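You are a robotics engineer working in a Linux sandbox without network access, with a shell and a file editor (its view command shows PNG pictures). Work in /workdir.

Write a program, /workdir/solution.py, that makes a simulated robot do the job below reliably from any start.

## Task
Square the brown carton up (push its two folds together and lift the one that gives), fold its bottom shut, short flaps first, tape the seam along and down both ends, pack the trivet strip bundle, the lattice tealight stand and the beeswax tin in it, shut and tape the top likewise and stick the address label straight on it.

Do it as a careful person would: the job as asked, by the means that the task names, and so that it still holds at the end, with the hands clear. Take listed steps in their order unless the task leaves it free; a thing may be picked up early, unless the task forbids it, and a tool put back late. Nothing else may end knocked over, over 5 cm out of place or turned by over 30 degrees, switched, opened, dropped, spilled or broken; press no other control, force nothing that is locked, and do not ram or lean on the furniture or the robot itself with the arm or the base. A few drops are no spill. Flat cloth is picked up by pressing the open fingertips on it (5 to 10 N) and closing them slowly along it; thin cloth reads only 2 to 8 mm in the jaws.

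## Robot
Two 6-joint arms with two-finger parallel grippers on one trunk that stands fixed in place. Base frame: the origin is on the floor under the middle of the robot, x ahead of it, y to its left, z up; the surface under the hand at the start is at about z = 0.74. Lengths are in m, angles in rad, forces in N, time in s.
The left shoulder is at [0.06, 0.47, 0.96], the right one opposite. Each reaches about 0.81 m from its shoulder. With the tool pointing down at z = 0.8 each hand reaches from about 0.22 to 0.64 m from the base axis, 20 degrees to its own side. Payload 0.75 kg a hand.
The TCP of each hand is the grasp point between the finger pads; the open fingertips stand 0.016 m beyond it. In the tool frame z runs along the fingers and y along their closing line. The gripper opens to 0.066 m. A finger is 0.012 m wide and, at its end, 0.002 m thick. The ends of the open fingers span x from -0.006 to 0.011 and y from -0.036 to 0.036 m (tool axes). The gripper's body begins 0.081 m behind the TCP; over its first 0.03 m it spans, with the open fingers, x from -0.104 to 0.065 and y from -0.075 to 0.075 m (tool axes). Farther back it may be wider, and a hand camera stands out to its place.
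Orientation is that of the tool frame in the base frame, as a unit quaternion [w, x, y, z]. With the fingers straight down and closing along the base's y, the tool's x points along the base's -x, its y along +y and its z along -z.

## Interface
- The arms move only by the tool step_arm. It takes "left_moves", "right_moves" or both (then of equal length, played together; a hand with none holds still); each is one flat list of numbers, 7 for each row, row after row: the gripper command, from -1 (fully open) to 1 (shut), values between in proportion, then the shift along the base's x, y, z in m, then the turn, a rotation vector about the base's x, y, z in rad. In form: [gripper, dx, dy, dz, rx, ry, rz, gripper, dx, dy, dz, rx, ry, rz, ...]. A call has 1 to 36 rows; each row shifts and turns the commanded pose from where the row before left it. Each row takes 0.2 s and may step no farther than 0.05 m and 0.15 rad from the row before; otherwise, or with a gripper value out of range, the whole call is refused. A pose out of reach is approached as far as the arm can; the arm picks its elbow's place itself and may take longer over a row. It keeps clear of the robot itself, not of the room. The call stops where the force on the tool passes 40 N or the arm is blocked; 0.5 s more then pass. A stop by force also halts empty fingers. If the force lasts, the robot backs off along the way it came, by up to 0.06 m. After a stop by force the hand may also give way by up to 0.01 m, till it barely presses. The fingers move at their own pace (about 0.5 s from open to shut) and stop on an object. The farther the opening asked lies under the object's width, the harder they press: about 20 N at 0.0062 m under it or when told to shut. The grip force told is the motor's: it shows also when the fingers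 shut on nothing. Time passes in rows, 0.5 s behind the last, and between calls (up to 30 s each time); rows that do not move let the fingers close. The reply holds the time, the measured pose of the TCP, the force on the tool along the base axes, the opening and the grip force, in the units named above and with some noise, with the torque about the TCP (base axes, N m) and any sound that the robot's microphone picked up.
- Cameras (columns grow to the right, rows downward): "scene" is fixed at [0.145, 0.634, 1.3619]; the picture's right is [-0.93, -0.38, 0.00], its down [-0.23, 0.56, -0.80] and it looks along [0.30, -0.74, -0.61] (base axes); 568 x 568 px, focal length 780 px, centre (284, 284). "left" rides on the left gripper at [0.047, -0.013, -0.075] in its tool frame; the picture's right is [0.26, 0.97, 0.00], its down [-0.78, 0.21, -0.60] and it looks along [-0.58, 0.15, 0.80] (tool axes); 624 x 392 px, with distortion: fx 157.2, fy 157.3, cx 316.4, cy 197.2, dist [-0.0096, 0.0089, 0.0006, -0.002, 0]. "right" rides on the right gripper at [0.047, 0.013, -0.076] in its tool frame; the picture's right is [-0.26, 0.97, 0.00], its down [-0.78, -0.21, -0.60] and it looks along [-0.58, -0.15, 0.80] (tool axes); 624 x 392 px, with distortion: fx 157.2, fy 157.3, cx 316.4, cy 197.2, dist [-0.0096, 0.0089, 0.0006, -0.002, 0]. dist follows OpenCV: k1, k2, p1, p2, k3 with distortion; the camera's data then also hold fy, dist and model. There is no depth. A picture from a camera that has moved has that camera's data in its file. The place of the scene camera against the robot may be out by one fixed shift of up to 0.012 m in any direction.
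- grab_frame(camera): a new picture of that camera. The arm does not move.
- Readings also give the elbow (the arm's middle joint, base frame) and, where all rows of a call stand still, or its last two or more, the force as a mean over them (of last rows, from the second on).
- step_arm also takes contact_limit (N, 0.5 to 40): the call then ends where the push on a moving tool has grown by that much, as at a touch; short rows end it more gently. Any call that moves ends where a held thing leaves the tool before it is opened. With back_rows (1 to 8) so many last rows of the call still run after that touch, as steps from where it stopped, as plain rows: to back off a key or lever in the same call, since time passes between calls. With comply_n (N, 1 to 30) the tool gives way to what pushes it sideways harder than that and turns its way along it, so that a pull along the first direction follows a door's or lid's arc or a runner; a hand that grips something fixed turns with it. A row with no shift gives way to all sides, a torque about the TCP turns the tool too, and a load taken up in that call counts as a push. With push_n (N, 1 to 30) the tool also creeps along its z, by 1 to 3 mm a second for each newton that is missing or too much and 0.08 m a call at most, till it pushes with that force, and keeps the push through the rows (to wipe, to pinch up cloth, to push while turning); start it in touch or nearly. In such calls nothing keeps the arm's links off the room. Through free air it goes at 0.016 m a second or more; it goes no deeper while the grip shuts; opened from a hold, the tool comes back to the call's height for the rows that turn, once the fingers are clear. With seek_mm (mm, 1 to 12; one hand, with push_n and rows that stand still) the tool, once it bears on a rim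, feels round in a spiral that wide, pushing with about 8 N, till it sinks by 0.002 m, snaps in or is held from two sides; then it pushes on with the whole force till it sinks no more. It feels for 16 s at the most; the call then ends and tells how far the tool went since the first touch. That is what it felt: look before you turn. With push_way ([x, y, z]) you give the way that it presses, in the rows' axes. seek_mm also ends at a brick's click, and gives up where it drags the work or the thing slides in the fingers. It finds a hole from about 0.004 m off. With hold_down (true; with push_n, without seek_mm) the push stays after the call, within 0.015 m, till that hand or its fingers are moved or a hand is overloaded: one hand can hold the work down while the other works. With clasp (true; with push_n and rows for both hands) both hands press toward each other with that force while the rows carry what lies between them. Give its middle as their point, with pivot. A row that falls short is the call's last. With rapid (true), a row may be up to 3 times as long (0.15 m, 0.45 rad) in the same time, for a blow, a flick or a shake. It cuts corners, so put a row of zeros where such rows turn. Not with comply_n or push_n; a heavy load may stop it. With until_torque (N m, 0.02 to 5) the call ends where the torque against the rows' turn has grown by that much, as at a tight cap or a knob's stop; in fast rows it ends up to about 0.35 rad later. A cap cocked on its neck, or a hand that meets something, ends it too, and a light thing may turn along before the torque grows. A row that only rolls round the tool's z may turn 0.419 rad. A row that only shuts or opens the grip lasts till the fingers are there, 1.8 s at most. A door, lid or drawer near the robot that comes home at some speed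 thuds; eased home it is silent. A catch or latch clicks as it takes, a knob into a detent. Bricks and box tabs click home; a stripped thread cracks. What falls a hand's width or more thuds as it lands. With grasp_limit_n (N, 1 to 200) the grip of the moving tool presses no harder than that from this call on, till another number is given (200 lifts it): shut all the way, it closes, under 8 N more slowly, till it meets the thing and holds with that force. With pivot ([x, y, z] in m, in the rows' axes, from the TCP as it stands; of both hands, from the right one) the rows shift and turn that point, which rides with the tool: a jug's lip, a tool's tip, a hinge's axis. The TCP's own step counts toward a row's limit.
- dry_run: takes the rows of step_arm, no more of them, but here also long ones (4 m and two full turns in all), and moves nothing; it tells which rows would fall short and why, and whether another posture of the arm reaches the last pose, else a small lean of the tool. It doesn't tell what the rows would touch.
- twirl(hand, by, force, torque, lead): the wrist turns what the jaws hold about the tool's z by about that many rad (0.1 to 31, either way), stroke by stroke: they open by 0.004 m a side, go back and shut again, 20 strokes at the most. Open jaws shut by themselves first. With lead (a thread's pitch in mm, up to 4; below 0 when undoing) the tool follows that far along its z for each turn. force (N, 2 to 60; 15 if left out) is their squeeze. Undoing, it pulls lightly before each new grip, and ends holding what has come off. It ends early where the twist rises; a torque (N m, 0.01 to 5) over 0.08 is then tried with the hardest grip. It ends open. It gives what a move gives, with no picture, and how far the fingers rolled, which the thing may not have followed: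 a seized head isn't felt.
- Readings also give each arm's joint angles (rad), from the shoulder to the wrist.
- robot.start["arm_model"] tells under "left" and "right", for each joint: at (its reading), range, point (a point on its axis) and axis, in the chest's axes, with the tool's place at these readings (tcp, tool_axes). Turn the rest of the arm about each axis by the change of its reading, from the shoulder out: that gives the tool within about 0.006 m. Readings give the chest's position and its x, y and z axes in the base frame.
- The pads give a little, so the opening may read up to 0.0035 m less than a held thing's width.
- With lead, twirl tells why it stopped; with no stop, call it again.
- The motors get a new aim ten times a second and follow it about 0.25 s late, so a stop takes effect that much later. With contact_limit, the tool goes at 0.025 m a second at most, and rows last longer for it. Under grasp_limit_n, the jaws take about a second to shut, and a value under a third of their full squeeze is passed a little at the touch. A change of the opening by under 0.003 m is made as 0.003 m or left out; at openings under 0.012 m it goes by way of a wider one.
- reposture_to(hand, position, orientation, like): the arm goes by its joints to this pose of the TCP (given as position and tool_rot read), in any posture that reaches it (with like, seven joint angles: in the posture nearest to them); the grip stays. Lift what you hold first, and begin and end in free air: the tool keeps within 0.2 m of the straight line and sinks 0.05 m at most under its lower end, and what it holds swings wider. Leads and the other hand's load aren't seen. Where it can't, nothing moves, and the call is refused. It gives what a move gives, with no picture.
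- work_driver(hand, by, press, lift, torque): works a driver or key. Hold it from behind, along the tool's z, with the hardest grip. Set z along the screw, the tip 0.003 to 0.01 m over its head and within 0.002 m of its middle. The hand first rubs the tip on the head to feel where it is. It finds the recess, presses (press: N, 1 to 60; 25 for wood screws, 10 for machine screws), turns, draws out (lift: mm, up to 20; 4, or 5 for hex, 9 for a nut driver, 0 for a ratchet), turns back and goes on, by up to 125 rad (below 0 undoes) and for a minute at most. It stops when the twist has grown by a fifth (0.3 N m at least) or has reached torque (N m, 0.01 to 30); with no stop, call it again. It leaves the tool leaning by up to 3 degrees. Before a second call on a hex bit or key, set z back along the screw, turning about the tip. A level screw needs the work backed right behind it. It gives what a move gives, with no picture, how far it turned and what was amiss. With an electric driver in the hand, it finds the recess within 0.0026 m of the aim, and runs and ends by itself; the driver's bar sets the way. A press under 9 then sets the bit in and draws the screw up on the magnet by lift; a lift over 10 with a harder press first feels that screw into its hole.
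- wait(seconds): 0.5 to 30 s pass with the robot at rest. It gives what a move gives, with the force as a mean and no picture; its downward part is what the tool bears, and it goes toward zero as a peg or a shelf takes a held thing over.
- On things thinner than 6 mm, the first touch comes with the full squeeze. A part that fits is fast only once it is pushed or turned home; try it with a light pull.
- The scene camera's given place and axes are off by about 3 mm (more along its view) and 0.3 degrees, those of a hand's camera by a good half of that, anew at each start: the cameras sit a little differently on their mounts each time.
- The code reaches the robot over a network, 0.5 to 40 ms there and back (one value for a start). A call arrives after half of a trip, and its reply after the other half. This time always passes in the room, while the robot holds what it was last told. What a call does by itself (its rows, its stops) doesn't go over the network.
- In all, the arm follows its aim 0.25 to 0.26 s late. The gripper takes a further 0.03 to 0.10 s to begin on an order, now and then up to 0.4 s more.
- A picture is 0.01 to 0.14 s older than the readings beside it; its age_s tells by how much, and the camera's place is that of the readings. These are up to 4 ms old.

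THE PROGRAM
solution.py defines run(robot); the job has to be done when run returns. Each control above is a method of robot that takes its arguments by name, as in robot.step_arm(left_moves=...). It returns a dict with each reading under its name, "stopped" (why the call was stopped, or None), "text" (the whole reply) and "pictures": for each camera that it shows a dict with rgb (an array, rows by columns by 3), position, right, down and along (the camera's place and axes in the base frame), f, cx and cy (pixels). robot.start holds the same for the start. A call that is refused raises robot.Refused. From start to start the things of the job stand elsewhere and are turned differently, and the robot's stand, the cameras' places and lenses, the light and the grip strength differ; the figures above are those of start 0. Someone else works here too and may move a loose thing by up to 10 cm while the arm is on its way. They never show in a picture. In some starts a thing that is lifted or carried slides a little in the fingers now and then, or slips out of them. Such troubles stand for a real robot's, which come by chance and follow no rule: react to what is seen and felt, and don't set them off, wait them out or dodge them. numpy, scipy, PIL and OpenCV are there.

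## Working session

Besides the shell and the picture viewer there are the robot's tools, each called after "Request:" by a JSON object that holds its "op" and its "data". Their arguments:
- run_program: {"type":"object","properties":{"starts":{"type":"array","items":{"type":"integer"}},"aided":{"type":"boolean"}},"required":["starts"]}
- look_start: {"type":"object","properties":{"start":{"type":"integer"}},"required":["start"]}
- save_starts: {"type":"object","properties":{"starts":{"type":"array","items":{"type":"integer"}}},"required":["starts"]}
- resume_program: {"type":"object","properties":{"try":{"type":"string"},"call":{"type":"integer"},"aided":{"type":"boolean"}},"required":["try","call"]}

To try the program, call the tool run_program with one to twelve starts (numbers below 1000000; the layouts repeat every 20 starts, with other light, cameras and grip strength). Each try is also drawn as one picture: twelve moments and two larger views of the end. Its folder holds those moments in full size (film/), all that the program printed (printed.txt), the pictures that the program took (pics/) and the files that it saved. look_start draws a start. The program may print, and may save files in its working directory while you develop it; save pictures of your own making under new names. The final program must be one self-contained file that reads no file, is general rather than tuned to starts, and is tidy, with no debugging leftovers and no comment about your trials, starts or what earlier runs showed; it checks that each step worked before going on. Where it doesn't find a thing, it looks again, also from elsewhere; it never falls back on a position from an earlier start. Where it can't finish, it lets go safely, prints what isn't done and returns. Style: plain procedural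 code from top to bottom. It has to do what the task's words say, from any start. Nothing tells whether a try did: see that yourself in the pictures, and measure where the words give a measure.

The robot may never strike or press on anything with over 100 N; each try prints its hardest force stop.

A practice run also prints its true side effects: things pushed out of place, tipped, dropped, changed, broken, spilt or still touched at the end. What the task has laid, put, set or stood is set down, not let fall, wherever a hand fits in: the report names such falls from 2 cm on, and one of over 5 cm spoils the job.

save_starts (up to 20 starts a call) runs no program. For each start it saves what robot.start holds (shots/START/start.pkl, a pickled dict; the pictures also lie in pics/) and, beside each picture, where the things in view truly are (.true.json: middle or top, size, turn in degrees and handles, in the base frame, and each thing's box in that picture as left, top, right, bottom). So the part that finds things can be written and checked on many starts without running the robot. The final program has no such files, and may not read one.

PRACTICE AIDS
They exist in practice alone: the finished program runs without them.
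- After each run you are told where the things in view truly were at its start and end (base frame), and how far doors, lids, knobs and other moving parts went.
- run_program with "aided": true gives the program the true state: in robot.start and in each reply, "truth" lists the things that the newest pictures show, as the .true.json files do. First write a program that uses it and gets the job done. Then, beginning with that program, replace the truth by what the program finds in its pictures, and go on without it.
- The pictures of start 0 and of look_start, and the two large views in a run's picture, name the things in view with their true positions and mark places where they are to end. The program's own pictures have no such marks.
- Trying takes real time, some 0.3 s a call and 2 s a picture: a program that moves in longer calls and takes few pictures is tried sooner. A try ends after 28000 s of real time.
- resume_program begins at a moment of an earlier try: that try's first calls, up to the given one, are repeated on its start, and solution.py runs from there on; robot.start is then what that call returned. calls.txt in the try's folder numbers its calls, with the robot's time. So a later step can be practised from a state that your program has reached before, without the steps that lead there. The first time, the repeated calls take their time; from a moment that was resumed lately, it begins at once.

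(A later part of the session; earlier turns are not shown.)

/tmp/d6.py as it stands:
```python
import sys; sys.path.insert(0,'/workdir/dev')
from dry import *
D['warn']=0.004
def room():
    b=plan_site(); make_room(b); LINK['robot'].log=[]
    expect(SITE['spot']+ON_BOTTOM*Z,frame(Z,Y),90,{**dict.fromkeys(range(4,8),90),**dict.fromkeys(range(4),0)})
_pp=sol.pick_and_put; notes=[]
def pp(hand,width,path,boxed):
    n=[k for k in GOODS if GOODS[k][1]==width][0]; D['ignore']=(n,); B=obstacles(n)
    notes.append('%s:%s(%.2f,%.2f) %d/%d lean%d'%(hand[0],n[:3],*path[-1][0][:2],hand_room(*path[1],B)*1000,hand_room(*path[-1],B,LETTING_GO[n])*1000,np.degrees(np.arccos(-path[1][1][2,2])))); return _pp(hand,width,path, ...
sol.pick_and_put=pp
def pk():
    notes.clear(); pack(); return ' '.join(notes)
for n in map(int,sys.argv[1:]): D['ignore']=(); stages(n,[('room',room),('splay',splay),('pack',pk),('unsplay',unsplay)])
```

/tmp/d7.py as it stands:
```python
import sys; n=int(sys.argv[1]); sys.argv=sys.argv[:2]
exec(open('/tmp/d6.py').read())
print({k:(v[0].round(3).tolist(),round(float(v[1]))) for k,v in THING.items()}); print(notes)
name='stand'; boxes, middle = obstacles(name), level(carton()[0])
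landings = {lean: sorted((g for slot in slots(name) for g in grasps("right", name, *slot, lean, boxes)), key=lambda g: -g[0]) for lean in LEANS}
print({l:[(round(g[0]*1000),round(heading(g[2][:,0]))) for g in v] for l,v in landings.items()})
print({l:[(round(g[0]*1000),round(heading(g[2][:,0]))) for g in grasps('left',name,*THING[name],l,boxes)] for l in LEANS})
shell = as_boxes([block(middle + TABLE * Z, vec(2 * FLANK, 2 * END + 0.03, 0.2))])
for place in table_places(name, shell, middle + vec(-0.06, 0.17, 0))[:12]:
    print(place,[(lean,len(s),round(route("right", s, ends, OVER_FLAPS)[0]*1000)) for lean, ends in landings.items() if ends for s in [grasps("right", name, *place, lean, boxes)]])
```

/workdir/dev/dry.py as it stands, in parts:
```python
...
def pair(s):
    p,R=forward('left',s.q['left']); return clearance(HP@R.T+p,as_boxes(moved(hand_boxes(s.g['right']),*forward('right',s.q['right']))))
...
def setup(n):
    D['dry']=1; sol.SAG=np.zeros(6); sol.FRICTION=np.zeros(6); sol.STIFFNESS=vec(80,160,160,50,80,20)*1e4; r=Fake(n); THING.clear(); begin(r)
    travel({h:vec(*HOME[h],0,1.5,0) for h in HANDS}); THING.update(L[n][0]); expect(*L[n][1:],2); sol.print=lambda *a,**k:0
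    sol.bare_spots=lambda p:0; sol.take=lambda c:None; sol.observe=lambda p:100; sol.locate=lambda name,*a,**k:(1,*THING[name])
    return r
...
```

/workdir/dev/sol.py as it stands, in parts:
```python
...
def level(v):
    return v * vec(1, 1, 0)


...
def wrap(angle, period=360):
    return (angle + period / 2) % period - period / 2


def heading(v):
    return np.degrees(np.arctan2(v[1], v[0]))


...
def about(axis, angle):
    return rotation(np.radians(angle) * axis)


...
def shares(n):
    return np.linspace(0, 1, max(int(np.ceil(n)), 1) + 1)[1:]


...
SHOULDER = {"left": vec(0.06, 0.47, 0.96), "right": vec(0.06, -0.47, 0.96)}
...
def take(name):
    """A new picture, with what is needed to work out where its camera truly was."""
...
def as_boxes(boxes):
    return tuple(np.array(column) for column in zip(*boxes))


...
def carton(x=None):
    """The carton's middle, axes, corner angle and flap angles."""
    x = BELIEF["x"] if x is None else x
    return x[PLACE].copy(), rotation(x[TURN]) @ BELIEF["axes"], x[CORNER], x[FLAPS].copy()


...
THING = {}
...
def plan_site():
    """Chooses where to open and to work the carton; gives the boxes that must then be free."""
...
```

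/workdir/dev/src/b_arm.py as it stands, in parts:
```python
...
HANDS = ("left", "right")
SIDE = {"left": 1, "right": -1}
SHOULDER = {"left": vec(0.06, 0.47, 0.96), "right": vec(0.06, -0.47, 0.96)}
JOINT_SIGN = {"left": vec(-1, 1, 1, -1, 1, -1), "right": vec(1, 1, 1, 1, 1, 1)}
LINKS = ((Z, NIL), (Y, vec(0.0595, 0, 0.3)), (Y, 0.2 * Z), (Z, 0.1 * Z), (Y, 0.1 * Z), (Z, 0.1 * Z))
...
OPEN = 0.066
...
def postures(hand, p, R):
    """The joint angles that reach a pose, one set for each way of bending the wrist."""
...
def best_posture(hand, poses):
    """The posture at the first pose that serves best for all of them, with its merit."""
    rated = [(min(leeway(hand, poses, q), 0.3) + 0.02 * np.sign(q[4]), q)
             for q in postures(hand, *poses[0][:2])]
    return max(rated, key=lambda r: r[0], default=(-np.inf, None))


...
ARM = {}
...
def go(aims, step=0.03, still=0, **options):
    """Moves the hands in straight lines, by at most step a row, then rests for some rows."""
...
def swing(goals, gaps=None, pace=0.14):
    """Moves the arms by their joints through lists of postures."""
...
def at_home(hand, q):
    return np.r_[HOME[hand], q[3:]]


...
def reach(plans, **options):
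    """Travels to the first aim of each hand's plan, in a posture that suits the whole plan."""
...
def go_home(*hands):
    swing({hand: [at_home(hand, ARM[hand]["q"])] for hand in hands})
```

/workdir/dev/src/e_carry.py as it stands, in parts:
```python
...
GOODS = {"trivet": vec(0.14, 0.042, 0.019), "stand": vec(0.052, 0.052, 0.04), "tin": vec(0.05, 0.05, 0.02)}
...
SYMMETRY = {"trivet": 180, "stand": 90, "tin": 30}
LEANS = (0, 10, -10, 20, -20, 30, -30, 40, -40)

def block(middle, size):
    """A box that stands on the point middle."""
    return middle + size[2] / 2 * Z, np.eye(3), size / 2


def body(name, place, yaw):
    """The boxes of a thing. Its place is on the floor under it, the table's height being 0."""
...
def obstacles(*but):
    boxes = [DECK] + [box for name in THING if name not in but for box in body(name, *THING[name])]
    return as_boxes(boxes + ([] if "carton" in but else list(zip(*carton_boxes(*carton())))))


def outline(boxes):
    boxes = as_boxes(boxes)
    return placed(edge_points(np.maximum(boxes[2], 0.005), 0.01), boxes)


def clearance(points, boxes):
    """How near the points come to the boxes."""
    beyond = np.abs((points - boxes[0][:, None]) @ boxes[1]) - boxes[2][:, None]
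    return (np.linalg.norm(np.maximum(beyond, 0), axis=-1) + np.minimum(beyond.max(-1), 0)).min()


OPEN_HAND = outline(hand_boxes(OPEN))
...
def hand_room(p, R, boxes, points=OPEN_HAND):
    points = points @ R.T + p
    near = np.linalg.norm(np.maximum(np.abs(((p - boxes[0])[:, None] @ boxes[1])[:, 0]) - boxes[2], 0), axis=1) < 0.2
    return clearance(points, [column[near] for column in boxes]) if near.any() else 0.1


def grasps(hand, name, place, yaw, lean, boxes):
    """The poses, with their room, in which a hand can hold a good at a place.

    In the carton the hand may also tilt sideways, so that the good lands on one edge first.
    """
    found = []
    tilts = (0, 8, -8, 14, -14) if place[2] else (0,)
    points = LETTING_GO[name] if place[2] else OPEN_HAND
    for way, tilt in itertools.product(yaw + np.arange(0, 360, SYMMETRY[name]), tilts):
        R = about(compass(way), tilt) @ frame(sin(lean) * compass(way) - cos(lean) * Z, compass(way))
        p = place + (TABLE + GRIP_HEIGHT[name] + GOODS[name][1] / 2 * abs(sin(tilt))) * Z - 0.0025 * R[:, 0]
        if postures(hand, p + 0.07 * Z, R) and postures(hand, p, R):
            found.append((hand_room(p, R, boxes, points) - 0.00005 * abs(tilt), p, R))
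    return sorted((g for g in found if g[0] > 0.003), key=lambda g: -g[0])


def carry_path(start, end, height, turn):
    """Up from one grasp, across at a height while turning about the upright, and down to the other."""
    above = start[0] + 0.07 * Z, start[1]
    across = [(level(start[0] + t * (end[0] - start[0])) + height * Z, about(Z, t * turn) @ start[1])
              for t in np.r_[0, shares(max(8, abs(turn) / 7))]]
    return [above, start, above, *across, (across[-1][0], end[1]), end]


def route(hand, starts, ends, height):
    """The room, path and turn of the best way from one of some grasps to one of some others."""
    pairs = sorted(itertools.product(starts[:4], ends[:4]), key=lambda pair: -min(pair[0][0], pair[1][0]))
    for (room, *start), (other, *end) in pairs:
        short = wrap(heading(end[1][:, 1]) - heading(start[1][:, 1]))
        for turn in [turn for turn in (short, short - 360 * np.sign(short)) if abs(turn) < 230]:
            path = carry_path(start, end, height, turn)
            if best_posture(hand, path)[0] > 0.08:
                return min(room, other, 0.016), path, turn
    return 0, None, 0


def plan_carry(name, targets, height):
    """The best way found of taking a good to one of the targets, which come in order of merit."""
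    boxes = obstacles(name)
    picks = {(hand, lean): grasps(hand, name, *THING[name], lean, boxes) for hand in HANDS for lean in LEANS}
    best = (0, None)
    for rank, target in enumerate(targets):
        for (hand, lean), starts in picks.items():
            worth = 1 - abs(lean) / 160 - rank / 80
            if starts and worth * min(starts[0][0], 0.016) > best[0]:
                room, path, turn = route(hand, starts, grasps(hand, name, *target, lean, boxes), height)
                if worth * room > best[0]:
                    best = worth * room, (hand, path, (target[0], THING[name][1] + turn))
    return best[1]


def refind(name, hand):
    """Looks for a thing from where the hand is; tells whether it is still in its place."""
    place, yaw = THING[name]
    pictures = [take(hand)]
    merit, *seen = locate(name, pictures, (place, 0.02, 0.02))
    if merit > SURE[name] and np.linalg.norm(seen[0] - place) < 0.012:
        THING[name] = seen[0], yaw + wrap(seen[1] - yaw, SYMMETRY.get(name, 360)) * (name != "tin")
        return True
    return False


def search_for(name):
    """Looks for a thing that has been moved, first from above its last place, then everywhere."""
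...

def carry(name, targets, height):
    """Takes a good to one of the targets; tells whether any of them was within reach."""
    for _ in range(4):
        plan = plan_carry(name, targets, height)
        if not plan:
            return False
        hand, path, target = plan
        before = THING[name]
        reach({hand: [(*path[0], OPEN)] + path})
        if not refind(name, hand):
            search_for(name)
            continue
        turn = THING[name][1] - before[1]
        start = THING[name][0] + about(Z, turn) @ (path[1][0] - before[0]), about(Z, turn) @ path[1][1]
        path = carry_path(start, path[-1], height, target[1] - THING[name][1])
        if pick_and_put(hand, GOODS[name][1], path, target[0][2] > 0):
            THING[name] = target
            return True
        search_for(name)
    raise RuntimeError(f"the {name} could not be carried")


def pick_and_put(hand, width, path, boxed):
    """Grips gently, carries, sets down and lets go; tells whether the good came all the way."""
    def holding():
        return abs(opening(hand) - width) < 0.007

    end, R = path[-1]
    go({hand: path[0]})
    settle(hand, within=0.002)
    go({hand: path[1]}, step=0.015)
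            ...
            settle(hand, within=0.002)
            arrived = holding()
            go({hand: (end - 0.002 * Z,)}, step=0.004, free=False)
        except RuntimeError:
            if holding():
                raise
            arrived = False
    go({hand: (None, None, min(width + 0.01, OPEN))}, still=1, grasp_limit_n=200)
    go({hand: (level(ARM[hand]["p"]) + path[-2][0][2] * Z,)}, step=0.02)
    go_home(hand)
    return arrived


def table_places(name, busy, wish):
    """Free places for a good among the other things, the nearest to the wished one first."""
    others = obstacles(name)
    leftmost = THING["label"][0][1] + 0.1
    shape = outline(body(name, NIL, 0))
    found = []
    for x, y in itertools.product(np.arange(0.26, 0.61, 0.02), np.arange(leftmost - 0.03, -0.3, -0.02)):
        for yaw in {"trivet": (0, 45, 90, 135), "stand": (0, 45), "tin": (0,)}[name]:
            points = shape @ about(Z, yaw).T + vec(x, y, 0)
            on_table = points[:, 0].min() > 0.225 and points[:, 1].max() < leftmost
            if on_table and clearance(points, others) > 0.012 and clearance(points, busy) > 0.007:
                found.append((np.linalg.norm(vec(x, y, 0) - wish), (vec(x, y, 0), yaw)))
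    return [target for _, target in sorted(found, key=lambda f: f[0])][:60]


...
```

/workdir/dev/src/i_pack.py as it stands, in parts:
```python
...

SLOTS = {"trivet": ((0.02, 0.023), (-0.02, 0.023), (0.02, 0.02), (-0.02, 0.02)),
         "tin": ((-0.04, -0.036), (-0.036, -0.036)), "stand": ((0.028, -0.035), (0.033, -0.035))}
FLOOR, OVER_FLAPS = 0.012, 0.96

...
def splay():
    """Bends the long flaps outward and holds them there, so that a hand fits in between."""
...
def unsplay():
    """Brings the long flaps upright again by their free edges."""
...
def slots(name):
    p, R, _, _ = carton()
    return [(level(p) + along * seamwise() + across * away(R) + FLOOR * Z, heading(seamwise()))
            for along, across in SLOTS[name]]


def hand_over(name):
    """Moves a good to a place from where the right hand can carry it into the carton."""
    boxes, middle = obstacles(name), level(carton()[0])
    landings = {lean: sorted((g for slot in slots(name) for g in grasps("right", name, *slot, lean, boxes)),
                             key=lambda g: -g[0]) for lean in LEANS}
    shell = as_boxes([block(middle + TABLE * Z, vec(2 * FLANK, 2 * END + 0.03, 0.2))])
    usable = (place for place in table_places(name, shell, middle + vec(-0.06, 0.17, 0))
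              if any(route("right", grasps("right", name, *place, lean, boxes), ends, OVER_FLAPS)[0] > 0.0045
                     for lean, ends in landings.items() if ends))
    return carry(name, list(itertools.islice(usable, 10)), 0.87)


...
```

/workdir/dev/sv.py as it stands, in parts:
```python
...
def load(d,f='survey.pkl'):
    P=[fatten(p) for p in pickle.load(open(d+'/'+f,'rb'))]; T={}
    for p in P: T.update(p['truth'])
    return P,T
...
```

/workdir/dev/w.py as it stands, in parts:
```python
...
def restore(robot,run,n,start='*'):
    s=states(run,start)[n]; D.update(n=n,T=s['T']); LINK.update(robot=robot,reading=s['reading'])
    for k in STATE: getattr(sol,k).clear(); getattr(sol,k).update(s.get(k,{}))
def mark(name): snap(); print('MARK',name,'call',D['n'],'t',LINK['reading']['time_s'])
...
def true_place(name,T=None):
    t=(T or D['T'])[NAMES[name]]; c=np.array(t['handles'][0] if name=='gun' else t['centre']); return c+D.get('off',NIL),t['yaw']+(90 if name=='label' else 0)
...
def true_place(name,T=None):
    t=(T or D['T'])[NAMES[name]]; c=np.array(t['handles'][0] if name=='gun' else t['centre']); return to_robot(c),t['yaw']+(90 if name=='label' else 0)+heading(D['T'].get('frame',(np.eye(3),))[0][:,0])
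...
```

```bash
cd /workdir; sed -i "s/^name='stand'; /name=[g for g in SLOTS if THING[g][0][2]==0][0]; /; s/\[:12\]/[:5]/" /tmp/d7.py; for n in 3 4 5 7 16 18 19; do python3 /tmp/d7.py $n | cut -c1-260 | sed -n '2,7p'; echo; done
```

```text
{'trivet': ([0.34, -0.19, 0.012], -90), 'stand': ([0.508, 0.054, 0.0], 58), 'tin': ([0.284, -0.13, 0.012], 0), 'label': ([0.592, 0.114, 0.0], -1), 'leaflet': ([0.602, -0.196, 0.0], 3), 'gun': ([0.426, -0.576, 0.0], 3)}
['l:tri(0.32,0.07) 44/22 lean0', 'r:tri(0.34,-0.19) 13/5 lean19', 'r:tin(0.28,-0.13) 5/9 lean19']
{0: [(4, 0), (4, 0)], 10: [(14, 178), (10, 178), (8, 179), (8, 179)], -10: [(15, -2), (10, -2), (8, -1), (8, -1)], 20: [], -20: [(15, -5), (10, -5), (8, -3), (7, -3)], 30: [], -30: [(3, -5), (3, -5)], 40: [], -40: []}
{0: [], 10: [], -10: [], 20: [], -20: [], 30: [], -30: [], 40: [], -40: []}
(array([0.26 , 0.004, 0.   ]), 0) [(0, 1, 3), (10, 1, 14), (-10, 0, 0), (-20, 1, 0), (-30, 0, 0)]
(array([0.28 , 0.004, 0.   ]), 0) [(0, 1, 3), (10, 1, 14), (-10, 0, 0), (-20, 1, 0), (-30, 0, 0)]

{'trivet': ([0.5, -0.047, 0.0], -90), 'stand': ([0.285, -0.203, 0.012], 180), 'tin': ([0.284, -0.13, 0.012], 120), 'label': ([0.605, 0.043, 0.0], 24), 'leaflet': ([0.644, -0.27, 0.0], -6), 'gun': ([0.352, -0.722, 0.0], 17)}
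['r:tin(0.28,-0.13) 42/4 lean29', 'r:sta(0.28,-0.20) 32/15 lean9']
{0: [(5, 90)], 10: [], -10: [], 20: [], -20: [], 30: [], -30: [], 40: [], -40: []}
{0: [], 10: [], -10: [], 20: [], -20: [], 30: [], -30: [], 40: [], -40: []}
(array([0.26 , 0.033, 0.   ]), 90) [(0, 1, 5)]
(array([0.28 , 0.033, 0.   ]), 90) [(0, 2, 5)]

{'trivet': ([0.416, 0.158, 0.0], 85), 'stand': ([0.285, -0.203, 0.012], -90), 'tin': ([0.284, -0.13, 0.012], 120), 'label': ([0.532, 0.142, 0.0], 17), 'leaflet': ([0.623, -0.18, 0.0], 0), 'gun': ([0.355, -0.594, 0.0], 27)}
['r:tin(0.28,-0.13) 18/4 lean29', 'l:sta(0.26,0.01) 28/22 lean9', 'r:sta(0.29,-0.20) 22/14 lean9']
{0: [(5, 90)], 10: [], -10: [], 20: [], -20: [], 30: [], -30: [], 40: [], -40: []}
{0: [], 10: [], -10: [], 20: [], -20: [], 30: [], -30: [], 40: [(4, 85)], -40: []}
(array([0.26 , 0.032, 0.   ]), 90) [(0, 1, 5)]
(array([0.28 , 0.032, 0.   ]), 90) [(0, 2, 5)]

{'trivet': ([0.46, -0.015, 0.0], 0), 'stand': ([0.601, -0.035, 0.0], 45), 'tin': ([0.274, -0.134, 0.012], 90), 'label': ([0.44, 0.115, 0.0], -1), 'leaflet': ([0.655, -0.275, 0.0], 2), 'gun': ([0.373, -0.66, 0.0], 9)}
['r:tin(0.27,-0.13) 25/11 lean19']
{0: [(7, -90), (6, -90), (3, 90)], 10: [], -10: [], 20: [], -20: [(5, 87), (3, 87)], 30: [], -30: [], 40: [], -40: []}
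{0: [], 10: [], -10: [], 20: [], -20: [], 30: [], -30: [], 40: [], -40: []}
(array([0.26 , 0.045, 0.   ]), 90) [(0, 1, 7), (-20, 1, 5)]
(array([0.3  , 0.005, 0.   ]), 0) [(0, 0, 0), (-20, 0, 0)]

{'trivet': ([0.34, -0.19, 0.012], -270), 'stand': ([0.52, -0.057, 0.0], -45), 'tin': ([0.284, -0.134, 0.012], 30), 'label': ([0.496, 0.073, 0.0], -19), 'leaflet': ([0.596, -0.302, 0.0], 2), 'gun': ([0.288, -0.641, 0.0], 6)}
['l:tri(0.34,0.07) 43/28 lean0', 'r:tri(0.34,-0.19) 18/5 lean19', 'r:tin(0.28,-0.13) 9/11 lean19']
{0: [(4, 0), (4, 0)], 10: [(11, 178), (8, 179), (6, 178), (4, 179)], -10: [(11, -2), (8, -1), (6, -2), (4, -1)], 20: [], -20: [(11, -5), (7, -3), (6, -5), (4, -3)], 30: [], -30: [(3, -5), (3, -5)], 40: [], -40: []}
{0: [], 10: [], -10: [], 20: [], -20: [], 30: [], -30: [], 40: [], -40: []}
(array([0.26 , 0.003, 0.   ]), 0) [(0, 0, 0), (10, 1, 11), (-10, 0, 0), (-20, 1, 0), (-30, 0, 0)]
(array([0.28 , 0.003, 0.   ]), 0) [(0, 0, 0), (10, 1, 11), (-10, 0, 0), (-20, 1, 0), (-30, 0, 0)]

{'trivet': ([0.343, -0.19, 0.012], -90), 'stand': ([0.547, 0.008, 0.0], 0), 'tin': ([0.284, -0.13, 0.012], 210), 'label': ([0.596, 0.142, 0.0], 27), 'leaflet': ([0.635, -0.253, 0.0], 5), 'gun': ([0.449, -0.608, 0.0], 13)}
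['l:tri(0.28,0.03) 90/31 lean0', 'r:tri(0.34,-0.19) 31/7 lean0', 'l:tin(0.28,0.01) 24/30 lean19', 'r:tin(0.28,-0.13) 7/9 lean19']
{0: [(4, 0), (4, 0)], 10: [(14, 178), (10, 178), (8, 179), (8, 179)], -10: [(15, -2), (10, -2), (8, -1), (8, -1)], 20: [], -20: [(15, -5), (10, -5), (8, -3), (7, -3)], 30: [], -30: [(3, -5), (3, -5)], 40: [], -40: []}
{0: [], 10: [], -10: [], 20: [], -20: [], 30: [], -30: [], 40: [(17, 0)], -40: [(17, 180)]}
(array([ 0.26 , -0.008,  0.   ]), 0) [(0, 0, 0), (10, 1, 5), (-10, 1, 0), (-20, 1, 0), (-30, 1, 0)]
(array([0.26 , 0.012, 0.   ]), 0) [(0, 1, 4), (10, 1, 14), (-10, 0, 0), (-20, 1, 0), (-30, 0, 0)]

{'trivet': ([0.34, -0.19, 0.012], -270), 'stand': ([0.597, -0.041, 0.0], 45), 'tin': ([0.284, -0.134, 0.012], 0), 'label': ([0.549, 0.084, 0.0], 10), 'leaflet': ([0.616, -0.313, 0.0], 2), 'gun': ([0.347, -0.619, 0.0], 11)}
['l:tri(0.32,0.07) 15/22 lean19', 'r:tri(0.34,-0.19) 13/5 lean19', 'r:tin(0.28,-0.13) 17/11 lean19']
{0: [(4, 0), (4, 0)], 10: [(11, 178), (8, 179), (6, 178), (4, 179)], -10: [(11, -2), (8, -1), (6, -2), (4, -1)], 20: [], -20: [(11, -5), (7, -3), (6, -5), (4, -3)], 30: [], -30: [(3, -5), (3, -5)], 40: [], -40: []}
{0: [], 10: [], -10: [], 20: [], -20: [], 30: [], -30: [], 40: [], -40: []}
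(array([ 0.26 , -0.006,  0.   ]), 0) [(0, 0, 0), (10, 1, 7), (-10, 0, 0), (-20, 0, 0), (-30, 0, 0)]
(array([0.26 , 0.014, 0.   ]), 0) [(0, 1, 4), (10, 1, 11), (-10, 0, 0), (-20, 1, 0), (-30, 0, 0)]
```

```bash
cd /workdir; python3 - <<'E'
s=open('dev/src/e_carry.py').read()
a=s.index('def carry_path'); b=s.index('def refind')
s=s[:a]+'''def carry_path(start, end, height, turn):
    """Up from one grasp, across at a height while turning about the upright, and down to the other."""
    above = start[0] + 0.07 * Z, start[1]
    across = [(level(start[0] + t * (end[0] - start[0])) + height * Z, about(Z, t * turn) @ start[1])
              for t in np.r_[0, shares(max(8, abs(turn) / 7))]]
    return [above, start, above, *across, (across[-1][0], end[1]), end]


def route(hand, name, origin, starts, ends, boxes):
    """The room, path and turn of the best way from one of some grasps to one of some others."""
    pairs = sorted(itertools.product(starts[:4], ends[:4]), key=lambda pair: -min(pair[0][0], pair[1][0]))
    for (room, *start), (other, *end) in pairs:
        short = wrap(heading(end[1][:, 1]) - heading(start[1][:, 1]))
        for turn, height in itertools.product((short, short - 360 * np.sign(short)), (0.87, 0.965)):
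            path = carry_path(start, end, height, turn)
            if abs(turn) < 230 and best_posture(hand, path)[0] > 0.08:
                points = np.vstack([OPEN_HAND, (outline(body(name, *origin)) - start[0]) @ start[1]])
                if all(hand_room(*aim, boxes, points) > 0.005 for aim in path[3:-2]):
                    return min(room, other, 0.016), path, turn
    return 0, None, 0


def plan_carry(name, targets):
    """The best way found of taking a good to one of the targets, which come in order of merit."""
    boxes = obstacles(name)
    picks = {(hand, lean): grasps(hand, name, *THING[name], lean, boxes) for hand in HANDS for lean in LEANS}
    best = (0, None)
    for rank, target in enumerate(itertools.islice(targets, 60) if any(picks.values()) else []):
        for (hand, lean), starts in picks.items():
            worth = 1 - abs(lean) / 160 - rank / 80
            if starts and worth * min(starts[0][0], 0.016) > best[0]:
                ends = grasps(hand, name, *target, lean, boxes)
                room, path, turn = route(hand, name, THING[name], starts, ends, boxes)
                if worth * room > best[0]:
                    best = worth * room, (hand, path, (target[0], THING[name][1] + turn))
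    return best[1]


def overhead(hand, p, R):
    """The highest pose over a given one that is worth going to and within reach."""
    return next(((p + up * Z, R) for up in np.arange(0.98 - p[2], 0, -0.02) if postures(hand, p + (up + 0.02) * Z, R)),
                (p, R))


'''+s[b:]
a=s.index('def carry(name'); b=s.index('def pick_and_put')
s=s[:a]+'''def carry(name, find_targets):
    """Takes a good to one of the targets; tells whether any of them was within reach."""
    for _ in range(5):
        plan = plan_carry(name, find_targets())
        if not plan:
            return False
        hand, path, target = plan
        before = THING[name]
        stand_back(OTHER[hand])
        reach({hand: [(*overhead(hand, *path[0]), OPEN)] + path})
        go({hand: path[0]})
        arrived = refind(name, hand)
        if arrived:
            turn = THING[name][1] - before[1]
            start = THING[name][0] + about(Z, turn) @ (path[1][0] - before[0]), about(Z, turn) @ path[1][1]
            path = carry_path(start, path[-1], path[3][0][2], target[1] - THING[name][1])
            arrived = pick_and_put(hand, GOODS[name][1], path, target[0][2] > 0)
        go({hand: overhead(hand, ARM[hand]["p"], ARM[hand]["R"])}, step=0.02)
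        go_home(hand)
        if arrived:
            THING[name] = target
            return True
        search_for(name)
    raise RuntimeError(f"the {name} could not be carried")


'''+s[b:]
s=s.replace('''    go({hand: (level(ARM[hand]["p"]) + path[-2][0][2] * Z,)}, step=0.02)
    go_home(hand)
    return arrived''','''    return arrived''')
a=s.index('def table_places')
s=s[:a]+'''def table_places(name, wish, busy=None):
    """Free places for a good among the other things, the nearest to the wished one first."""
    others = obstacles(name)
    leftmost = THING["label"][0][1] + 0.1
    shape = outline(body(name, NIL, 0))
    places = [vec(x, y, 0) for x in np.arange(0.26, 0.61, 0.02) for y in np.arange(leftmost - 0.03, -0.3, -0.02)]
    for place in sorted(places, key=lambda place: np.linalg.norm(place - wish)):
        for yaw in {"trivet": (0, 45, 90, 135), "stand": (0, 45), "tin": (0,)}[name]:
            points = shape @ about(Z, yaw).T + place
            on_table = points[:, 0].min() > 0.225 and points[:, 1].max() < leftmost
            if on_table and clearance(points, others) > 0.012 and (busy is None or clearance(points, busy) > 0.007):
                yield place, yaw


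def bring(name, find_targets):
    """Takes a good to one of the targets, if need be by way of places nearer to both arms."""
    def nearer():
        now = np.linalg.norm(THING[name][0] - middle)
        return itertools.takewhile(lambda place: np.linalg.norm(place[0] - middle) < now - 0.04, table_places(name, middle))

    middle = SITE["spot"] + vec(-0.04, 0.19, 0)
    while not carry(name, find_targets):
        if not carry(name, nearer):
            return False
    return True


def make_room(busy):
    """Moves aside those goods that are in the way, or that the standing carton would hem in."""
    def in_reach(name, place):
        shell = block(SITE["spot"] + TABLE * Z, vec(0.27, 2 * END, 0.17))
        boxes = as_boxes([*zip(*obstacles("carton", *GOODS)), shell])
        return any(room > 0.008 and best_posture("left", [(p, R), (p + 0.11 * Z, R)])[0] > 0.1
                   for lean in LEANS[:7] for room, p, R in grasps("left", name, *place, lean, boxes))

    def better_places(name):
        return lambda: (place for place in table_places(name, THING[name][0], busy) if in_reach(name, place))

    for _ in range(2 * len(GOODS)):
        in_the_way = [name for name in GOODS if clearance(outline(body(name, *THING[name])), busy) < 0.005]
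        hemmed_in = [name for name in GOODS if name not in in_the_way and not in_reach(name, THING[name])]
        if not any(bring(name, better_places(name)) for name in in_the_way + hemmed_in) and not any(
                bring(name, lambda: table_places(name, THING[name][0], busy)) for name in in_the_way):
            break
    if in_the_way:
        raise RuntimeError(f"there is no room to put the {in_the_way[0]} aside")


'''
open('dev/src/e_carry.py','w').write(s)
s=open('dev/src/b_arm.py').read()
s=s.replace('''SIDE = {"left": 1, "right": -1}
''','''SIDE = {"left": 1, "right": -1}
OTHER = {"left": "right", "right": "left"}
''')
s=s.rstrip()+'''


def stand_back(hand):
    """Swings a hand aside, to leave the middle of the table to the other one."""
    home = at_home(hand, ARM[hand]["q"])
    if abs(ARM[hand]["q"][0]) > 0.05:
        swing({hand: [home, np.r_[0, home[1:]]]})


'''
open('dev/src/b_arm.py','w').write(s)
s=open('dev/src/i_pack.py').read()
a=s.index('def hand_over')
s=s[:a]+'''def stepping_stones(name):
    """Places on the table from where the right hand can carry a good into the carton."""
    boxes = obstacles(name)
    landings = {lean: sorted((g for slot in slots(name) for g in grasps("right", name, *slot, lean, boxes)),
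                             key=lambda g: -g[0]) for lean in LEANS}
    near = itertools.islice(table_places(name, level(carton()[0]) + vec(-0.05, 0.2, 0)), 80)
    usable = (place for place in near if any(
        route("right", name, place, grasps("right", name, *place, lean, boxes), ends, boxes)[0] > 0.0045
        for lean, ends in landings.items() if ends))
    return itertools.islice(usable, 12)


def pack():
    """Sets the goods down side by side on the carton's floor, the trivet first if it can be."""
    def pack_one(name):
        return (carry(name, lambda: slots(name))
                or bring(name, lambda: stepping_stones(name)) and carry(name, lambda: slots(name)))

    go_home(*HANDS)
    for _ in SLOTS:
        waiting = [name for name in SLOTS if not THING[name][0][2]]
        if waiting and not any(pack_one(name) for name in waiting):
            raise RuntimeError(f"the {waiting[0]} cannot be brought into the carton")


'''
s=s.replace("FLOOR, OVER_FLAPS = 0.012, 0.96","FLOOR = 0.012")
open('dev/src/i_pack.py','w').write(s)
E
dev/build; sed -i "s/    b=plan_site(); make_room(b); LINK\['robot'\].log=\[\]/    notes.clear(); b=plan_site(); make_room(b); notes.append('||'); LINK['robot'].log=[]/; s/    notes.clear(); pack()/    pack()/" /tmp/d6.py; seq 0 19 | xargs -P 2 -n 10 python3 /tmp/d6.py | sed 's/|splay[^F|]*[|p]//; s/|unsplay[^(]*//; s/lean/L/g; s/0\././g' | cut -c1-430
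```

```text
 0 pack room 12r lim .18 r .59 hh 75 body 8 l:sta(.42,.05) 49/37 L0 || l:tri(.30,.03) 15/15 L0 r:tri(.34,-.19) 15/7 L0 r:tin(.28,-.13) 12/11 L19 l:sta(.26,.03) 38/26 L0 r:sta(.28,-.20) 15/11 L9 (8s)
 1 pack room 16r lim .18 r .59 hh 75 body 4 || l:tri(.30,.09) 26/22 L0 r:tri(.34,-.19) 13/5 L19 r:tin(.28,-.13) 19/11 L19 r:sta(.28,-.20) 9/11 L19 (6s)
 2 pack room 15r lim .17 r .59 hh 75 body 4 || l:tri(.40,.06) 17/21 L0 r:tri(.34,-.19) 12/5 L19 r:tin(.28,-.13) 47/11 L19 l:sta(.26,.03) 43/20 L19 r:sta(.28,-.20) 20/11 L9 (7s)
 3 pack room 16r lim .17 r .59 hh 75 body 4 r:sta(.48,.04) 4/12 L39 || l:tri(.32,.07) 25/22 L0 r:tri(.34,-.19) 13/5 L19 r:tin(.28,-.13) 5/9 L19 l:sta(.28,.03) 37/27 L9 r:sta(.29,-.20) 27/14 L9 (9s)
 4 pack room 4r lim .13 r .59 hh 75 body 4 @ck_one:1790/carry:1079/pick_and_put:1115 l:tri(.46,.01) 76/36 L19 r:sta(.48,.09) 26/11 L39 || r:tin(.28,-.13) 42/4 L29 l:sta(.26,.04) 10/26 L0 r:sta(.28,-.20) 19/15 L9 l:tri(.30,.03) 22/19 L9 r:tri(.34,-.15) 19/5 L0 (10s)
 5 pack room 3l lim .04 r .59 hh 75 body 4 @/bring:1146/carry:1079/pick_and_put:1098 || r:tin(.28,-.13) 18/4 L29 l:sta(.26,.03) 28/22 L9 r:sta(.28,-.20) 18/15 L9 l:tri(.34,.03) 3/9 L39 r:tri(.28,.03) 24/31 L0 r:tri(.34,-.15) 31/5 L0 (9s)
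 6 pack room 10r lim .17 r .59 hh 75 body -2 l:tin(.30,.10) 38/18 L0 r:sta(.52,.00) 45/66 L29 || r:tin(.28,-.13) 10/4 L29 l:tri(.28,.04) 34/31 L0 r:tri(.34,-.19) 31/7 L0 r:sta(.28,-.20) 6/3 L29 (8s)
 7 pack room 11l lim .12 r .59 hh 74 body 8 l:tri(.30,.19) 19/31 L9 r:sta(.48,.01) 20/30 L39 || r:tin(.27,-.13) 25/11 L19 l:tri(.28,.03) 51/24 L0 r:tri(.33,-.19) 24/7 L0 l:sta(.26,.02) 10/18 L19 r:sta(.27,-.20) 11/11 L9 (10s)
 8 pack room 16r lim .13 r .59 hh 76 body 4 r:tri(.42,.00) 15/32 L9 r:sta(.40,.10) 43/29 L29 || r:tri(.34,-.21) 8/5 L19 r:tin(.28,-.15) 33/11 L19 l:sta(.26,.00) 20/22 L9 r:sta(.29,-.22) 22/11 L9 (8s)
 9 pack room 10r lim .11 r .60 hh 75 body 2 r:sta(.52,.02) 46/33 L29 || l:tri(.26,.12) 32/13 L0 r:tri(.34,-.19) 10/5 L19 r:tin(.28,-.13) 34/11 L19 r:sta(.30,.04) 17/18 L29 r:sta(.28,-.20) 29/11 L9 (8s)
10 pack room 10r lim .17 r .59 hh 74 body 4 l:sta(.26,.20) 37/26 L0 l:tri(.36,.22) 6/19 L29 || l:tri(.30,.11) 12/34 L0 r:tri(.34,-.13) 11/5 L19 l:tin(.26,.10) 11/30 L0 r:tin(.28,-.07) 5/9 L19 l:sta(.26,.10) 49/30 L0 r:sta(.28,-.14) 5/10 L19 (13s)
11 pack room 16r lim .16 r .60 hh 75 body 4 l:tri(.38,.06) 30/60 L0 r:tin(.26,.04) 19/23 L0 l:sta(.46,.08) 19/21 L29 || l:tri(.32,.10) 15/28 L29 r:tri(.34,-.19) 20/5 L19 r:tin(.28,-.13) 7/9 L19 l:sta(.26,.04) 22/25 L0 r:sta(.28,-.20) 25/15 L9 (13s)
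12 pack room 11r lim .20 r .60 hh 75 body 8 l:tin(.30,.09) 52/52 L0 || l:tri(.30,.19) 33/28 L0 l:tri(.36,.05) 24/15 L0 r:tin(.28,-.12) 7/9 L19 l:tri(.26,.05) 10/13 L0 r:tri(.34,-.18) 13/7 L0 l:sta(.26,.05) 36/26 L0 r:sta(.28,-.19) 17/15 L9 (12s)
13 pack room 16r lim .17 r .59 hh 75 body 3 || l:tri(.28,.04) 39/31 L0 r:tri(.34,-.19) 31/7 L0 l:tin(.26,.04) 30/25 L0 r:tin(.28,-.13) 20/5 L9 l:sta(.26,.03) 18/20 L9 r:sta(.28,-.20) 20/11 L9 (9s)
14 pack room 10l lim .18 r .59 hh 75 body 8 l:tin(.36,.07) 59/38 L0 r:sta(.40,.13) 27/18 L39 || l:tri(.26,.03) 8/10 L39 r:tri(.34,-.19) 13/7 L0 r:tin(.28,-.13) 26/11 L19 l:sta(.26,.03) 18/16 L19 r:sta(.28,-.20) 14/11 L9 (9s)
15 pack room 14r lim .11 r .59 hh 75 body 8 l:sta(.38,.10) 54/58 L0 l:tin(.58,.08) 11/18 L39 || l:tri(.28,.01) 22/23 L0 r:tri(.34,-.21) 23/7 L0 l:tin(.26,.00) 19/31 L29 r:tin(.28,-.15) 11/11 L19 l:sta(.26,.01) 80/23 L0 r:sta(.28,-.22) 11/11 L9 (11s)
16 pack room 10r lim .18 r .59 hh 75 body 2 l:tri(.34,.08) 20/51 L0 r:sta(.26,.14) 51/16 L19 l:tin(.26,.02) 32/17 L0 || l:tri(.32,.08) 35/17 L0 r:tri(.34,-.19) 18/5 L19 r:tin(.28,-.13) 9/11 L19 r:sta(.28,-.20) 12/3 L29 (8s)
17 pack room 10r lim .13 r .58 hh 75 body 2 l:tri(.40,.05) 42/25 L9 l:sta(.28,.13) 43/47 L0 r:tin(.30,.05) 39/20 L9 || l:tri(.38,.03) 18/22 L9 r:tri(.33,-.21) 13/5 L19 r:tin(.27,-.15) 32/11 L19 r:sta(.27,-.22) 30/3 L29 (8s)
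18 ack FAIL the stand cannot be brought into the carton [('pack', 1796)] (13s)
19 pack room 16r lim .14 r .59 hh 75 body 4 r:sta(.34,.16) 15/31 L39 || l:tri(.36,.03) 15/20 L19 r:tri(.34,-.19) 20/5 L19 r:tin(.28,-.13) 17/11 L19 l:sta(.26,.04) 80/26 L0 r:sta(.28,-.20) 20/11 L9 (9s)
```

```bash
cd /workdir; sed -i 's/return sorted((g for g in found if g\[0\] > 0.003), key=lambda g: -g\[0\])/return sorted((g for g in found if g[0] > (0.0045 if place[2] else 0.003)), key=lambda g: -g[0])/' dev/src/e_carry.py; dev/build; cat > /tmp/d8.py <<'E'
import sys; sys.path.insert(0,'/workdir/dev')
from dry import *
setup(18); plan_site(); name='stand'; print(THING)
boxes=obstacles(name)
for hand in HANDS:
    for lean in (30,-30,40,-40,50,-50):
        s=grasps(hand,name,*THING[name],lean,boxes)
        for g in s:
            print(hand,lean,round(g[0]*1000),heading(g[2][:,0]),[np.linalg.norm(g[1]+u*Z-0.2*g[2][:,2]-SHOULDER[hand]).round(3) for u in (0,0.07,0.09)],postures(hand,*g[1:]))
E
python3 /tmp/d8.py
```

```text
{'trivet': (array([0.362, 0.122, 0.   ]), np.int64(-79)), 'stand': (array([0.547, 0.008, 0.   ]), np.int64(0)), 'tin': (array([ 0.43 , -0.008,  0.   ]), np.int64(0)), 'label': (array([0.596, 0.142, 0.   ]), np.int64(27)), 'leaflet': (array([ 0.635, -0.253,  0.   ]), np.int64(5)), 'gun': (array([ 0.449, -0.608,  0.   ]), np.int64(13))}
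left 40 17 0.0 [np.float64(0.584), np.float64(0.585), np.float64(0.587)] [array([-0.9135,  1.1606,  0.7306,  0.7006,  0.9097,  1.8821]), array([-0.9135,  1.1606,  0.7306, -2.441 , -0.9097, -1.2595])]
left -40 17 180.0 [np.float64(0.587), np.float64(0.588), np.float64(0.589)] [array([-0.9084,  1.1688,  0.7025,  0.6895,  0.9218, -1.2387]), array([-0.9084,  1.1688,  0.7025, -2.4521, -0.9218,  1.9029])]
left 50 9 0.0 [np.float64(0.572), np.float64(0.569), np.float64(0.57)] [array([-0.9474,  1.1359,  0.8713,  1.0067,  0.8272,  1.5929]), array([-0.9474,  1.1359,  0.8713, -2.1349, -0.8272, -1.5487])]
left -50 16 180.0 [np.float64(0.573), np.float64(0.571), np.float64(0.572)] [array([-0.9429,  1.1365,  0.856 ,  0.9952,  0.8316, -1.5288]), array([-0.9429,  1.1365,  0.856 , -2.1464, -0.8316,  1.6128])]
right 40 17 0.0 [np.float64(0.597), np.float64(0.598), np.float64(0.599)] [array([ 0.9299,  1.2553,  0.5371, -0.6608,  0.9965, -1.9433]), array([ 0.9299,  1.2553,  0.5371,  2.4808, -0.9965,  1.1983])]
right 50 17 90.0 [np.float64(0.587), np.float64(0.585), np.float64(0.586)] [array([0.5859, 1.2201, 0.6959, 0.9448, 0.907 , 1.6664]), array([ 0.5859,  1.2201,  0.6959, -2.1968, -0.907 , -1.4752])]
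right 50 9 0.0 [np.float64(0.585), np.float64(0.582), np.float64(0.583)] [array([ 0.9635,  1.2053,  0.7267, -0.9532,  0.8813, -1.6648]), array([ 0.9635,  1.2053,  0.7267,  2.1884, -0.8813,  1.4768])]
right -50 24 -90.00000000000001 [np.float64(0.588), np.float64(0.587), np.float64(0.588)] [array([ 0.5905,  1.223 ,  0.6764,  0.9339,  0.9133, -1.455 ]), array([ 0.5905,  1.223 ,  0.6764, -2.2077, -0.9133,  1.6866])]
right -50 16 180.0 [np.float64(0.586), np.float64(0.584), np.float64(0.585)] [array([ 0.959 ,  1.2079,  0.7076, -0.9418,  0.8875,  1.4563]), array([ 0.959 ,  1.2079,  0.7076,  2.1998, -0.8875, -1.6853])]
```

```bash
cd /workdir; python3 -c "
import pickle; s=pickle.load(open('shots/0/start.pkl','rb')); print([j['range'] for j in s['arm_model']['left']['joints']] if 'joints' in s['arm_model']['left'] else s['arm_model']['left'])" | cut -c1-400; sed -i 's/best_posture(hand, path)\[0\] > 0.08/best_posture(hand, path)[0] > 0.02/; s/LEANS = (0, 10, -10, 20, -20, 30, -30, 40, -40)/LEANS = (0, 10, -10, 20, -20, 30, -30, 40, -40, 50, -50)/' dev/src/e_carry.py; dev/build; seq 0 19 | xargs -P 2 -n 10 python3 /tmp/d6.py | sed 's/|splay[^F|]*[|p]//; s/|unsplay[^(]*//; s/lean/L/g; s/0\././g; s/([-.,0-9]*)//g' | cut -c1-430
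```

```text
{'at': [1.06116, 0.33423, 0.0, 1.12382, 0.00244, 1.70658, 1.05627], 'range': [[-3.05433, 3.05433], [-1.81514, 1.22173], [0.0, 0.0], [0.03491, 3.10669], [-3.05433, 3.05433], [-1.8326, 2.19911], [-3.05433, 3.05433]], 'point': [[0.06, 0.47, -0.048], [0.06, 0.47, 0.0], [0.06, 0.47, 0.0], [0.1354, 0.335, 0.2639], [0.2324, 0.1615, 0.2864], [0.2809, 0.0748, 0.2976], [0.2795, 0.0768, 0.1929]], 'axis': [[0
 0 pack room 12r lim .18 r .59 hh 75 body 8 l:sta 49/37 L0 || l:tri 15/15 L0 r:tri 15/7 L0 r:tin 12/11 L19 l:sta 38/26 L0 r:sta 15/11 L9 (7s)
 1 pack room 16r lim .18 r .59 hh 75 body 4 || l:tri 26/22 L0 r:tri 13/5 L19 r:tin 19/11 L19 r:sta 9/11 L19 (6s)
 2 pack room 15r lim .17 r .59 hh 75 body 4 || l:tri 17/21 L0 r:tri 12/5 L19 r:tin 47/11 L19 l:sta 43/20 L19 r:sta 20/11 L9 (6s)
 3 pack room 16r lim .17 r .59 hh 75 body 4 r:sta 5/10 L29 || l:tri 25/22 L0 r:tri 13/5 L19 r:tin 5/9 L19 l:sta 37/27 L9 r:sta 27/14 L9 (8s)
 4 ack FAIL the trivet cannot be brought into the carton [('pack', 1796)] (11s)
 5 ack FAIL the trivet cannot be brought into the carton [('pack', 1796)] (10s)
 6 pack room 7r lim .17 r .59 hh 75 body 7 l:tin 38/18 L0 r:sta 45/66 L29 || l:tin 17/19 L0 r:tin 7/9 L19 l:tri 34/31 L0 r:tri 31/7 L0 l:sta 32/30 L29 r:sta 6/10 L9 (12s)
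 7 pack room 11l lim .12 r .59 hh 74 body 8 l:tri 19/31 L9 r:sta 20/31 L39 || r:tin 25/11 L19 l:tri 51/24 L0 r:tri 24/7 L0 l:sta 10/18 L19 r:sta 11/11 L9 (9s)
 8 pack room 16r lim .13 r .59 hh 76 body 4 r:tri 15/32 L9 r:sta 43/29 L29 || r:tri 8/5 L19 r:tin 33/11 L19 l:sta 20/22 L9 r:sta 22/11 L9 (8s)
 9 pack room 10r lim .04 r .60 hh 75 body 2 r:sta 46/33 L29 || l:tri 32/13 L0 r:tri 10/5 L19 r:tin 34/11 L19 r:sta 17/24 L29 r:sta 26/11 L9 (7s)
10 pack room 10r lim .17 r .59 hh 74 body 4 l:sta 37/26 L0 l:tri 6/19 L29 || l:tri 12/34 L0 r:tri 11/5 L19 l:tin 11/30 L0 r:tin 5/9 L19 l:sta 49/30 L0 r:sta 5/10 L19 (11s)
11 pack room 16r lim .13 r .60 hh 75 body 4 l:tri 30/60 L0 r:tin 19/23 L0 r:sta 36/27 L29 || l:tri 27/29 L0 r:tri 20/5 L19 r:tin 7/9 L19 l:sta 16/25 L19 r:sta 25/15 L9 (11s)
12 pack room 11r lim .20 r .60 hh 75 body 8 l:tin 52/52 L0 || l:tri 33/28 L0 l:tri 24/15 L0 r:tin 7/9 L19 l:tri 10/13 L0 r:tri 13/7 L0 l:sta 36/26 L0 r:sta 17/15 L9 (11s)
13 pack room 16r lim .17 r .59 hh 75 body 3 || l:tri 39/31 L0 r:tri 31/7 L0 l:tin 30/25 L0 r:tin 20/5 L9 l:sta 18/20 L9 r:sta 20/11 L9 (9s)
14 pack room 10l lim .18 r .59 hh 75 body 8 l:tin 59/38 L0 r:sta 29/18 L29 || l:tri 8/10 L39 r:tri 13/7 L0 r:tin 26/11 L19 l:sta 18/16 L19 r:sta 14/11 L9 (8s)
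15 pack room 14r lim .11 r .59 hh 75 body 8 l:sta 54/58 L0 l:tin 13/19 L29 || l:tri 22/23 L0 r:tri 23/7 L0 l:tin 19/31 L29 r:tin 11/11 L19 l:sta 80/23 L0 r:sta 11/11 L9 (10s)
16 pack room 16r lim .18 r .59 hh 75 body 4 l:tri 20/51 L0 r:sta 51/16 L19 l:tin 32/17 L0 || l:tri 35/17 L0 r:tri 18/5 L19 r:tin 9/11 L19 l:sta 31/21 L0 r:sta 9/11 L9 (9s)
17 pack room 16r lim .13 r .58 hh 75 body 4 l:tri 42/25 L9 l:sta 43/47 L0 r:tin 47/20 L9 || l:tri 18/22 L9 r:tri 13/5 L19 r:tin 32/11 L19 l:sta 47/26 L0 r:sta 17/11 L9 (9s)
18 pack room 16r lim .10 r .59 hh 75 body 3 l:sta 17/17 L39 || l:tri 90/31 L0 r:tri 31/7 L0 l:tin 24/34 L19 r:tin 18/5 L9 l:sta 20/18 L29 r:sta 18/11 L9 (10s)
19 pack room 16r lim .14 r .59 hh 75 body 4 r:sta 16/49 L29 || l:tri 15/20 L19 r:tri 20/5 L19 r:tin 17/11 L19 l:sta 85/26 L0 r:sta 20/11 L9 (8s)
```

```bash
cd /workdir; sed -i 's/((0.02, 0.023), (-0.02, 0.023), (0.02, 0.02), (-0.02, 0.02))/((0.02, 0.023), (-0.02, 0.023), (-0.026, 0.023), (0.02, 0.02), (-0.02, 0.02))/' dev/src/i_pack.py; dev/build; echo 4 5 | xargs -P 2 -n 1 python3 /tmp/d6.py | sed 's/|splay[^F|]*[|p]//; s/|unsplay[^(]*//; s/lean/L/g; s/0\././g; s/([-.,0-9]*)//g' | cut -c1-430
cat > solution.py <<'E'
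import sys; sys.path.insert(0,'/workdir/dev')
from w import *
def goods():
    go_home(*HANDS); take('scene'); take('right')
    for n in GOODS: print(n,THING[n][0],round(THING[n][1]),true_place(n))
def body_():
    splay(); mark('splayed')
    pack(); mark('packed')
    unsplay(); mark('unsplayed'); goods()
@guard
def run(robot):
    restore(robot,77,366); body_()
E
```

```text
 5 ack FAIL the trivet cannot be brought into the carton [('pack', 1796)] (10s)
 4 ack FAIL the trivet cannot be brought into the carton [('pack', 1796)] (11s)
```

Request:
{"op": "resume_program", "data": {"try": "077_start35", "call": 366, "aided": true}}

```text
start 35: the program ran to its end; ended at 890 s after 124 calls; force stops 0; side effects: none; picture: runs/078_start35/film.png
truly, at the start (base frame, m): brown carton middle [0.34, -0.105, 0.742], turned -87.0 degrees; trivet strip bundle middle [0.396, 0.238, 0.749], turned 41.0 degrees; brown carton inside top [0.295, -0.108, 0.813], turned -87.0 degrees; lattice tealight stand middle [0.342, 0.079, 0.76], turned 33.0 degrees; beeswax tin middle [0.599, 0.096, 0.75], turned 4.0 degrees; address label middle [0.54, 0.242, 0.815], turned -106.0 degrees; brown carton left wall middle [0.338, -0.07, 0.748], turned to 2.0 degrees (shut 90.0, open 0.0); brown carton left top flap middle [0.42, -0.066, 0.748], turned to 0.0 degrees (shut 90.0, open 0.0); brown carton left bottom flap middle [0.255, -0.074, 0.748], turned to 0.0 degrees (shut 90.0, open 0.0); brown carton front top flap middle [0.426, -0.101, 0.742], turned to 0.0 degrees (shut 90.0, open 0.0); brown carton front bottom flap middle [0.253, -0.11, 0.742], turned to 0.0 degrees (shut 90.0, open 0.0); brown carton back wall middle [0.347, -0.245, 0.751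], turned to 178.0 degrees (shut 90.0, open 0.0); brown carton back top flap middle [0.433, -0.241, 0.751], turned to 0.0 degrees (shut 90.0, open 0.0); brown carton back bottom flap middle [0.261, -0.249, 0.751], turned to 0.0 degrees (shut 90.0, open 0.0); brown carton right wall middle [0.349, -0.28, 0.744], turned to 2.0 degrees (shut 90.0, open 0.0); brown carton right top flap middle [0.431, -0.276, 0.744], turned to -0.0 degrees (shut 90.0, open 0.0)
truly, at the end (base frame, m): brown carton middle [0.351, -0.178, 0.792], turned -95.0 degrees; trivet strip bundle middle [0.306, -0.192, 0.757], turned -95.0 degrees; lattice tealight stand middle [0.243, -0.2, 0.767], turned -5.0 degrees; address label middle [0.54, 0.242, 0.815], turned -106.0 degrees; brown carton right top flap middle [0.27, -0.278, 0.875], turned to 0.0 degrees (shut 90.0, open 0.0); brown carton right wall middle [0.27, -0.278, 0.792], turned to 89.1 degrees (shut 90.0, open 0.0); brown carton front top flap middle [0.383, -0.18, 0.86], turned to -62.2 degrees (shut 90.0, open 0.0); brown carton back top flap middle [0.194, -0.165, 0.876], turned to -23.2 degrees (shut 90.0, open 0.0); red tape gun middle [0.582, -0.501, 0.769], turned 4.0 degrees; label feeder middle [0.565, 0.235, 0.777], turned -106.0 degrees; brown carton back wall middle [0.208, -0.167, 0.792], turned to 90.9 degrees (shut 90.0, open 0.0); brown carton front bottom flap middle [0.316, -0.174, 0.742], turned to 90.1 degrees (shut 90.0, open 0.0); brown carton left top flap middle [0.289, -0.065, 0.875], turned to -1.4 degrees (shut 90.0, open 0.0); brown carton back bottom flap middle [0.244, -0.17, 0.742], turned to 90.2 degrees (shut 90.0, open 0.0)
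truly, parts that move: brown carton left wall turns from 90 (shut) to 0 (open) degrees: 2 at the start, 2 to 89.1 on the way, 89.1 at the end; brown carton left top flap turns from 90 (shut) to 0 (open) degrees: 0 at the start, -1.7 to 0 on the way, -1.4 at the end; brown carton left bottom flap turns from 90 (shut) to 0 (open) degrees: 0 at the start, 0 to 90 on the way, 89.9 at the end; brown carton front top flap turns from 90 (shut) to 0 (open) degrees: 0 at the start, -104.7 to 0.5 on the way, -62.2 at the end; brown carton front bottom flap turns from 90 (shut) to 0 (open) degrees: 0 at the start, 0 to 90.3 on the way, 90.1 at the end; brown carton back wall turns from 90 (shut) to 0 (open) degrees: 178 at the start, 90.9 to 178 on the way, 90.9 at the end; brown carton back top flap turns from 90 (shut) to 0 (open) degrees: 0 at the start, -41.9 to 0.6 on the way, -23.2 at the end; brown carton back bottom flap turns from 90 (shut) to 0 (open) degrees: 0 at the start, 0 to 90.3 on the way, 90.2 at the end
```

```bash
cd /workdir; dev/p
```

```text
078_start35
approach n=373 0.324 -0.172 0.793 yaw -92 c 88 f 1 -1 1 0 88 92 90 90 | err 0 3 0 a 0.3 c -1
 splay [[30 7 0] [-7 1 -7]]
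splay n=381 0.280 -0.173 0.792 yaw -96 c 89 f -62 -1 -24 -0 88 93 91 92 | err -0 2 -0 a 0.3 c -0
MARK splayed call 381 t 713.5
pick_and_put n=414 0.280 -0.173 0.793 yaw -96 c 89 f -61 -1 -23 -0 88 93 91 91 | err -1 1 0 a 0.4 c -0
pick_and_put n=481 0.279 -0.174 0.793 yaw -95 c 89 f -61 -0 -23 -0 89 92 90 91 | err -2 1 1 a 0.9 c -0
ABORT RuntimeError'the tin cannot be brought into the carton' ['run' 12 'body_' 8 'pack' 1796]
```

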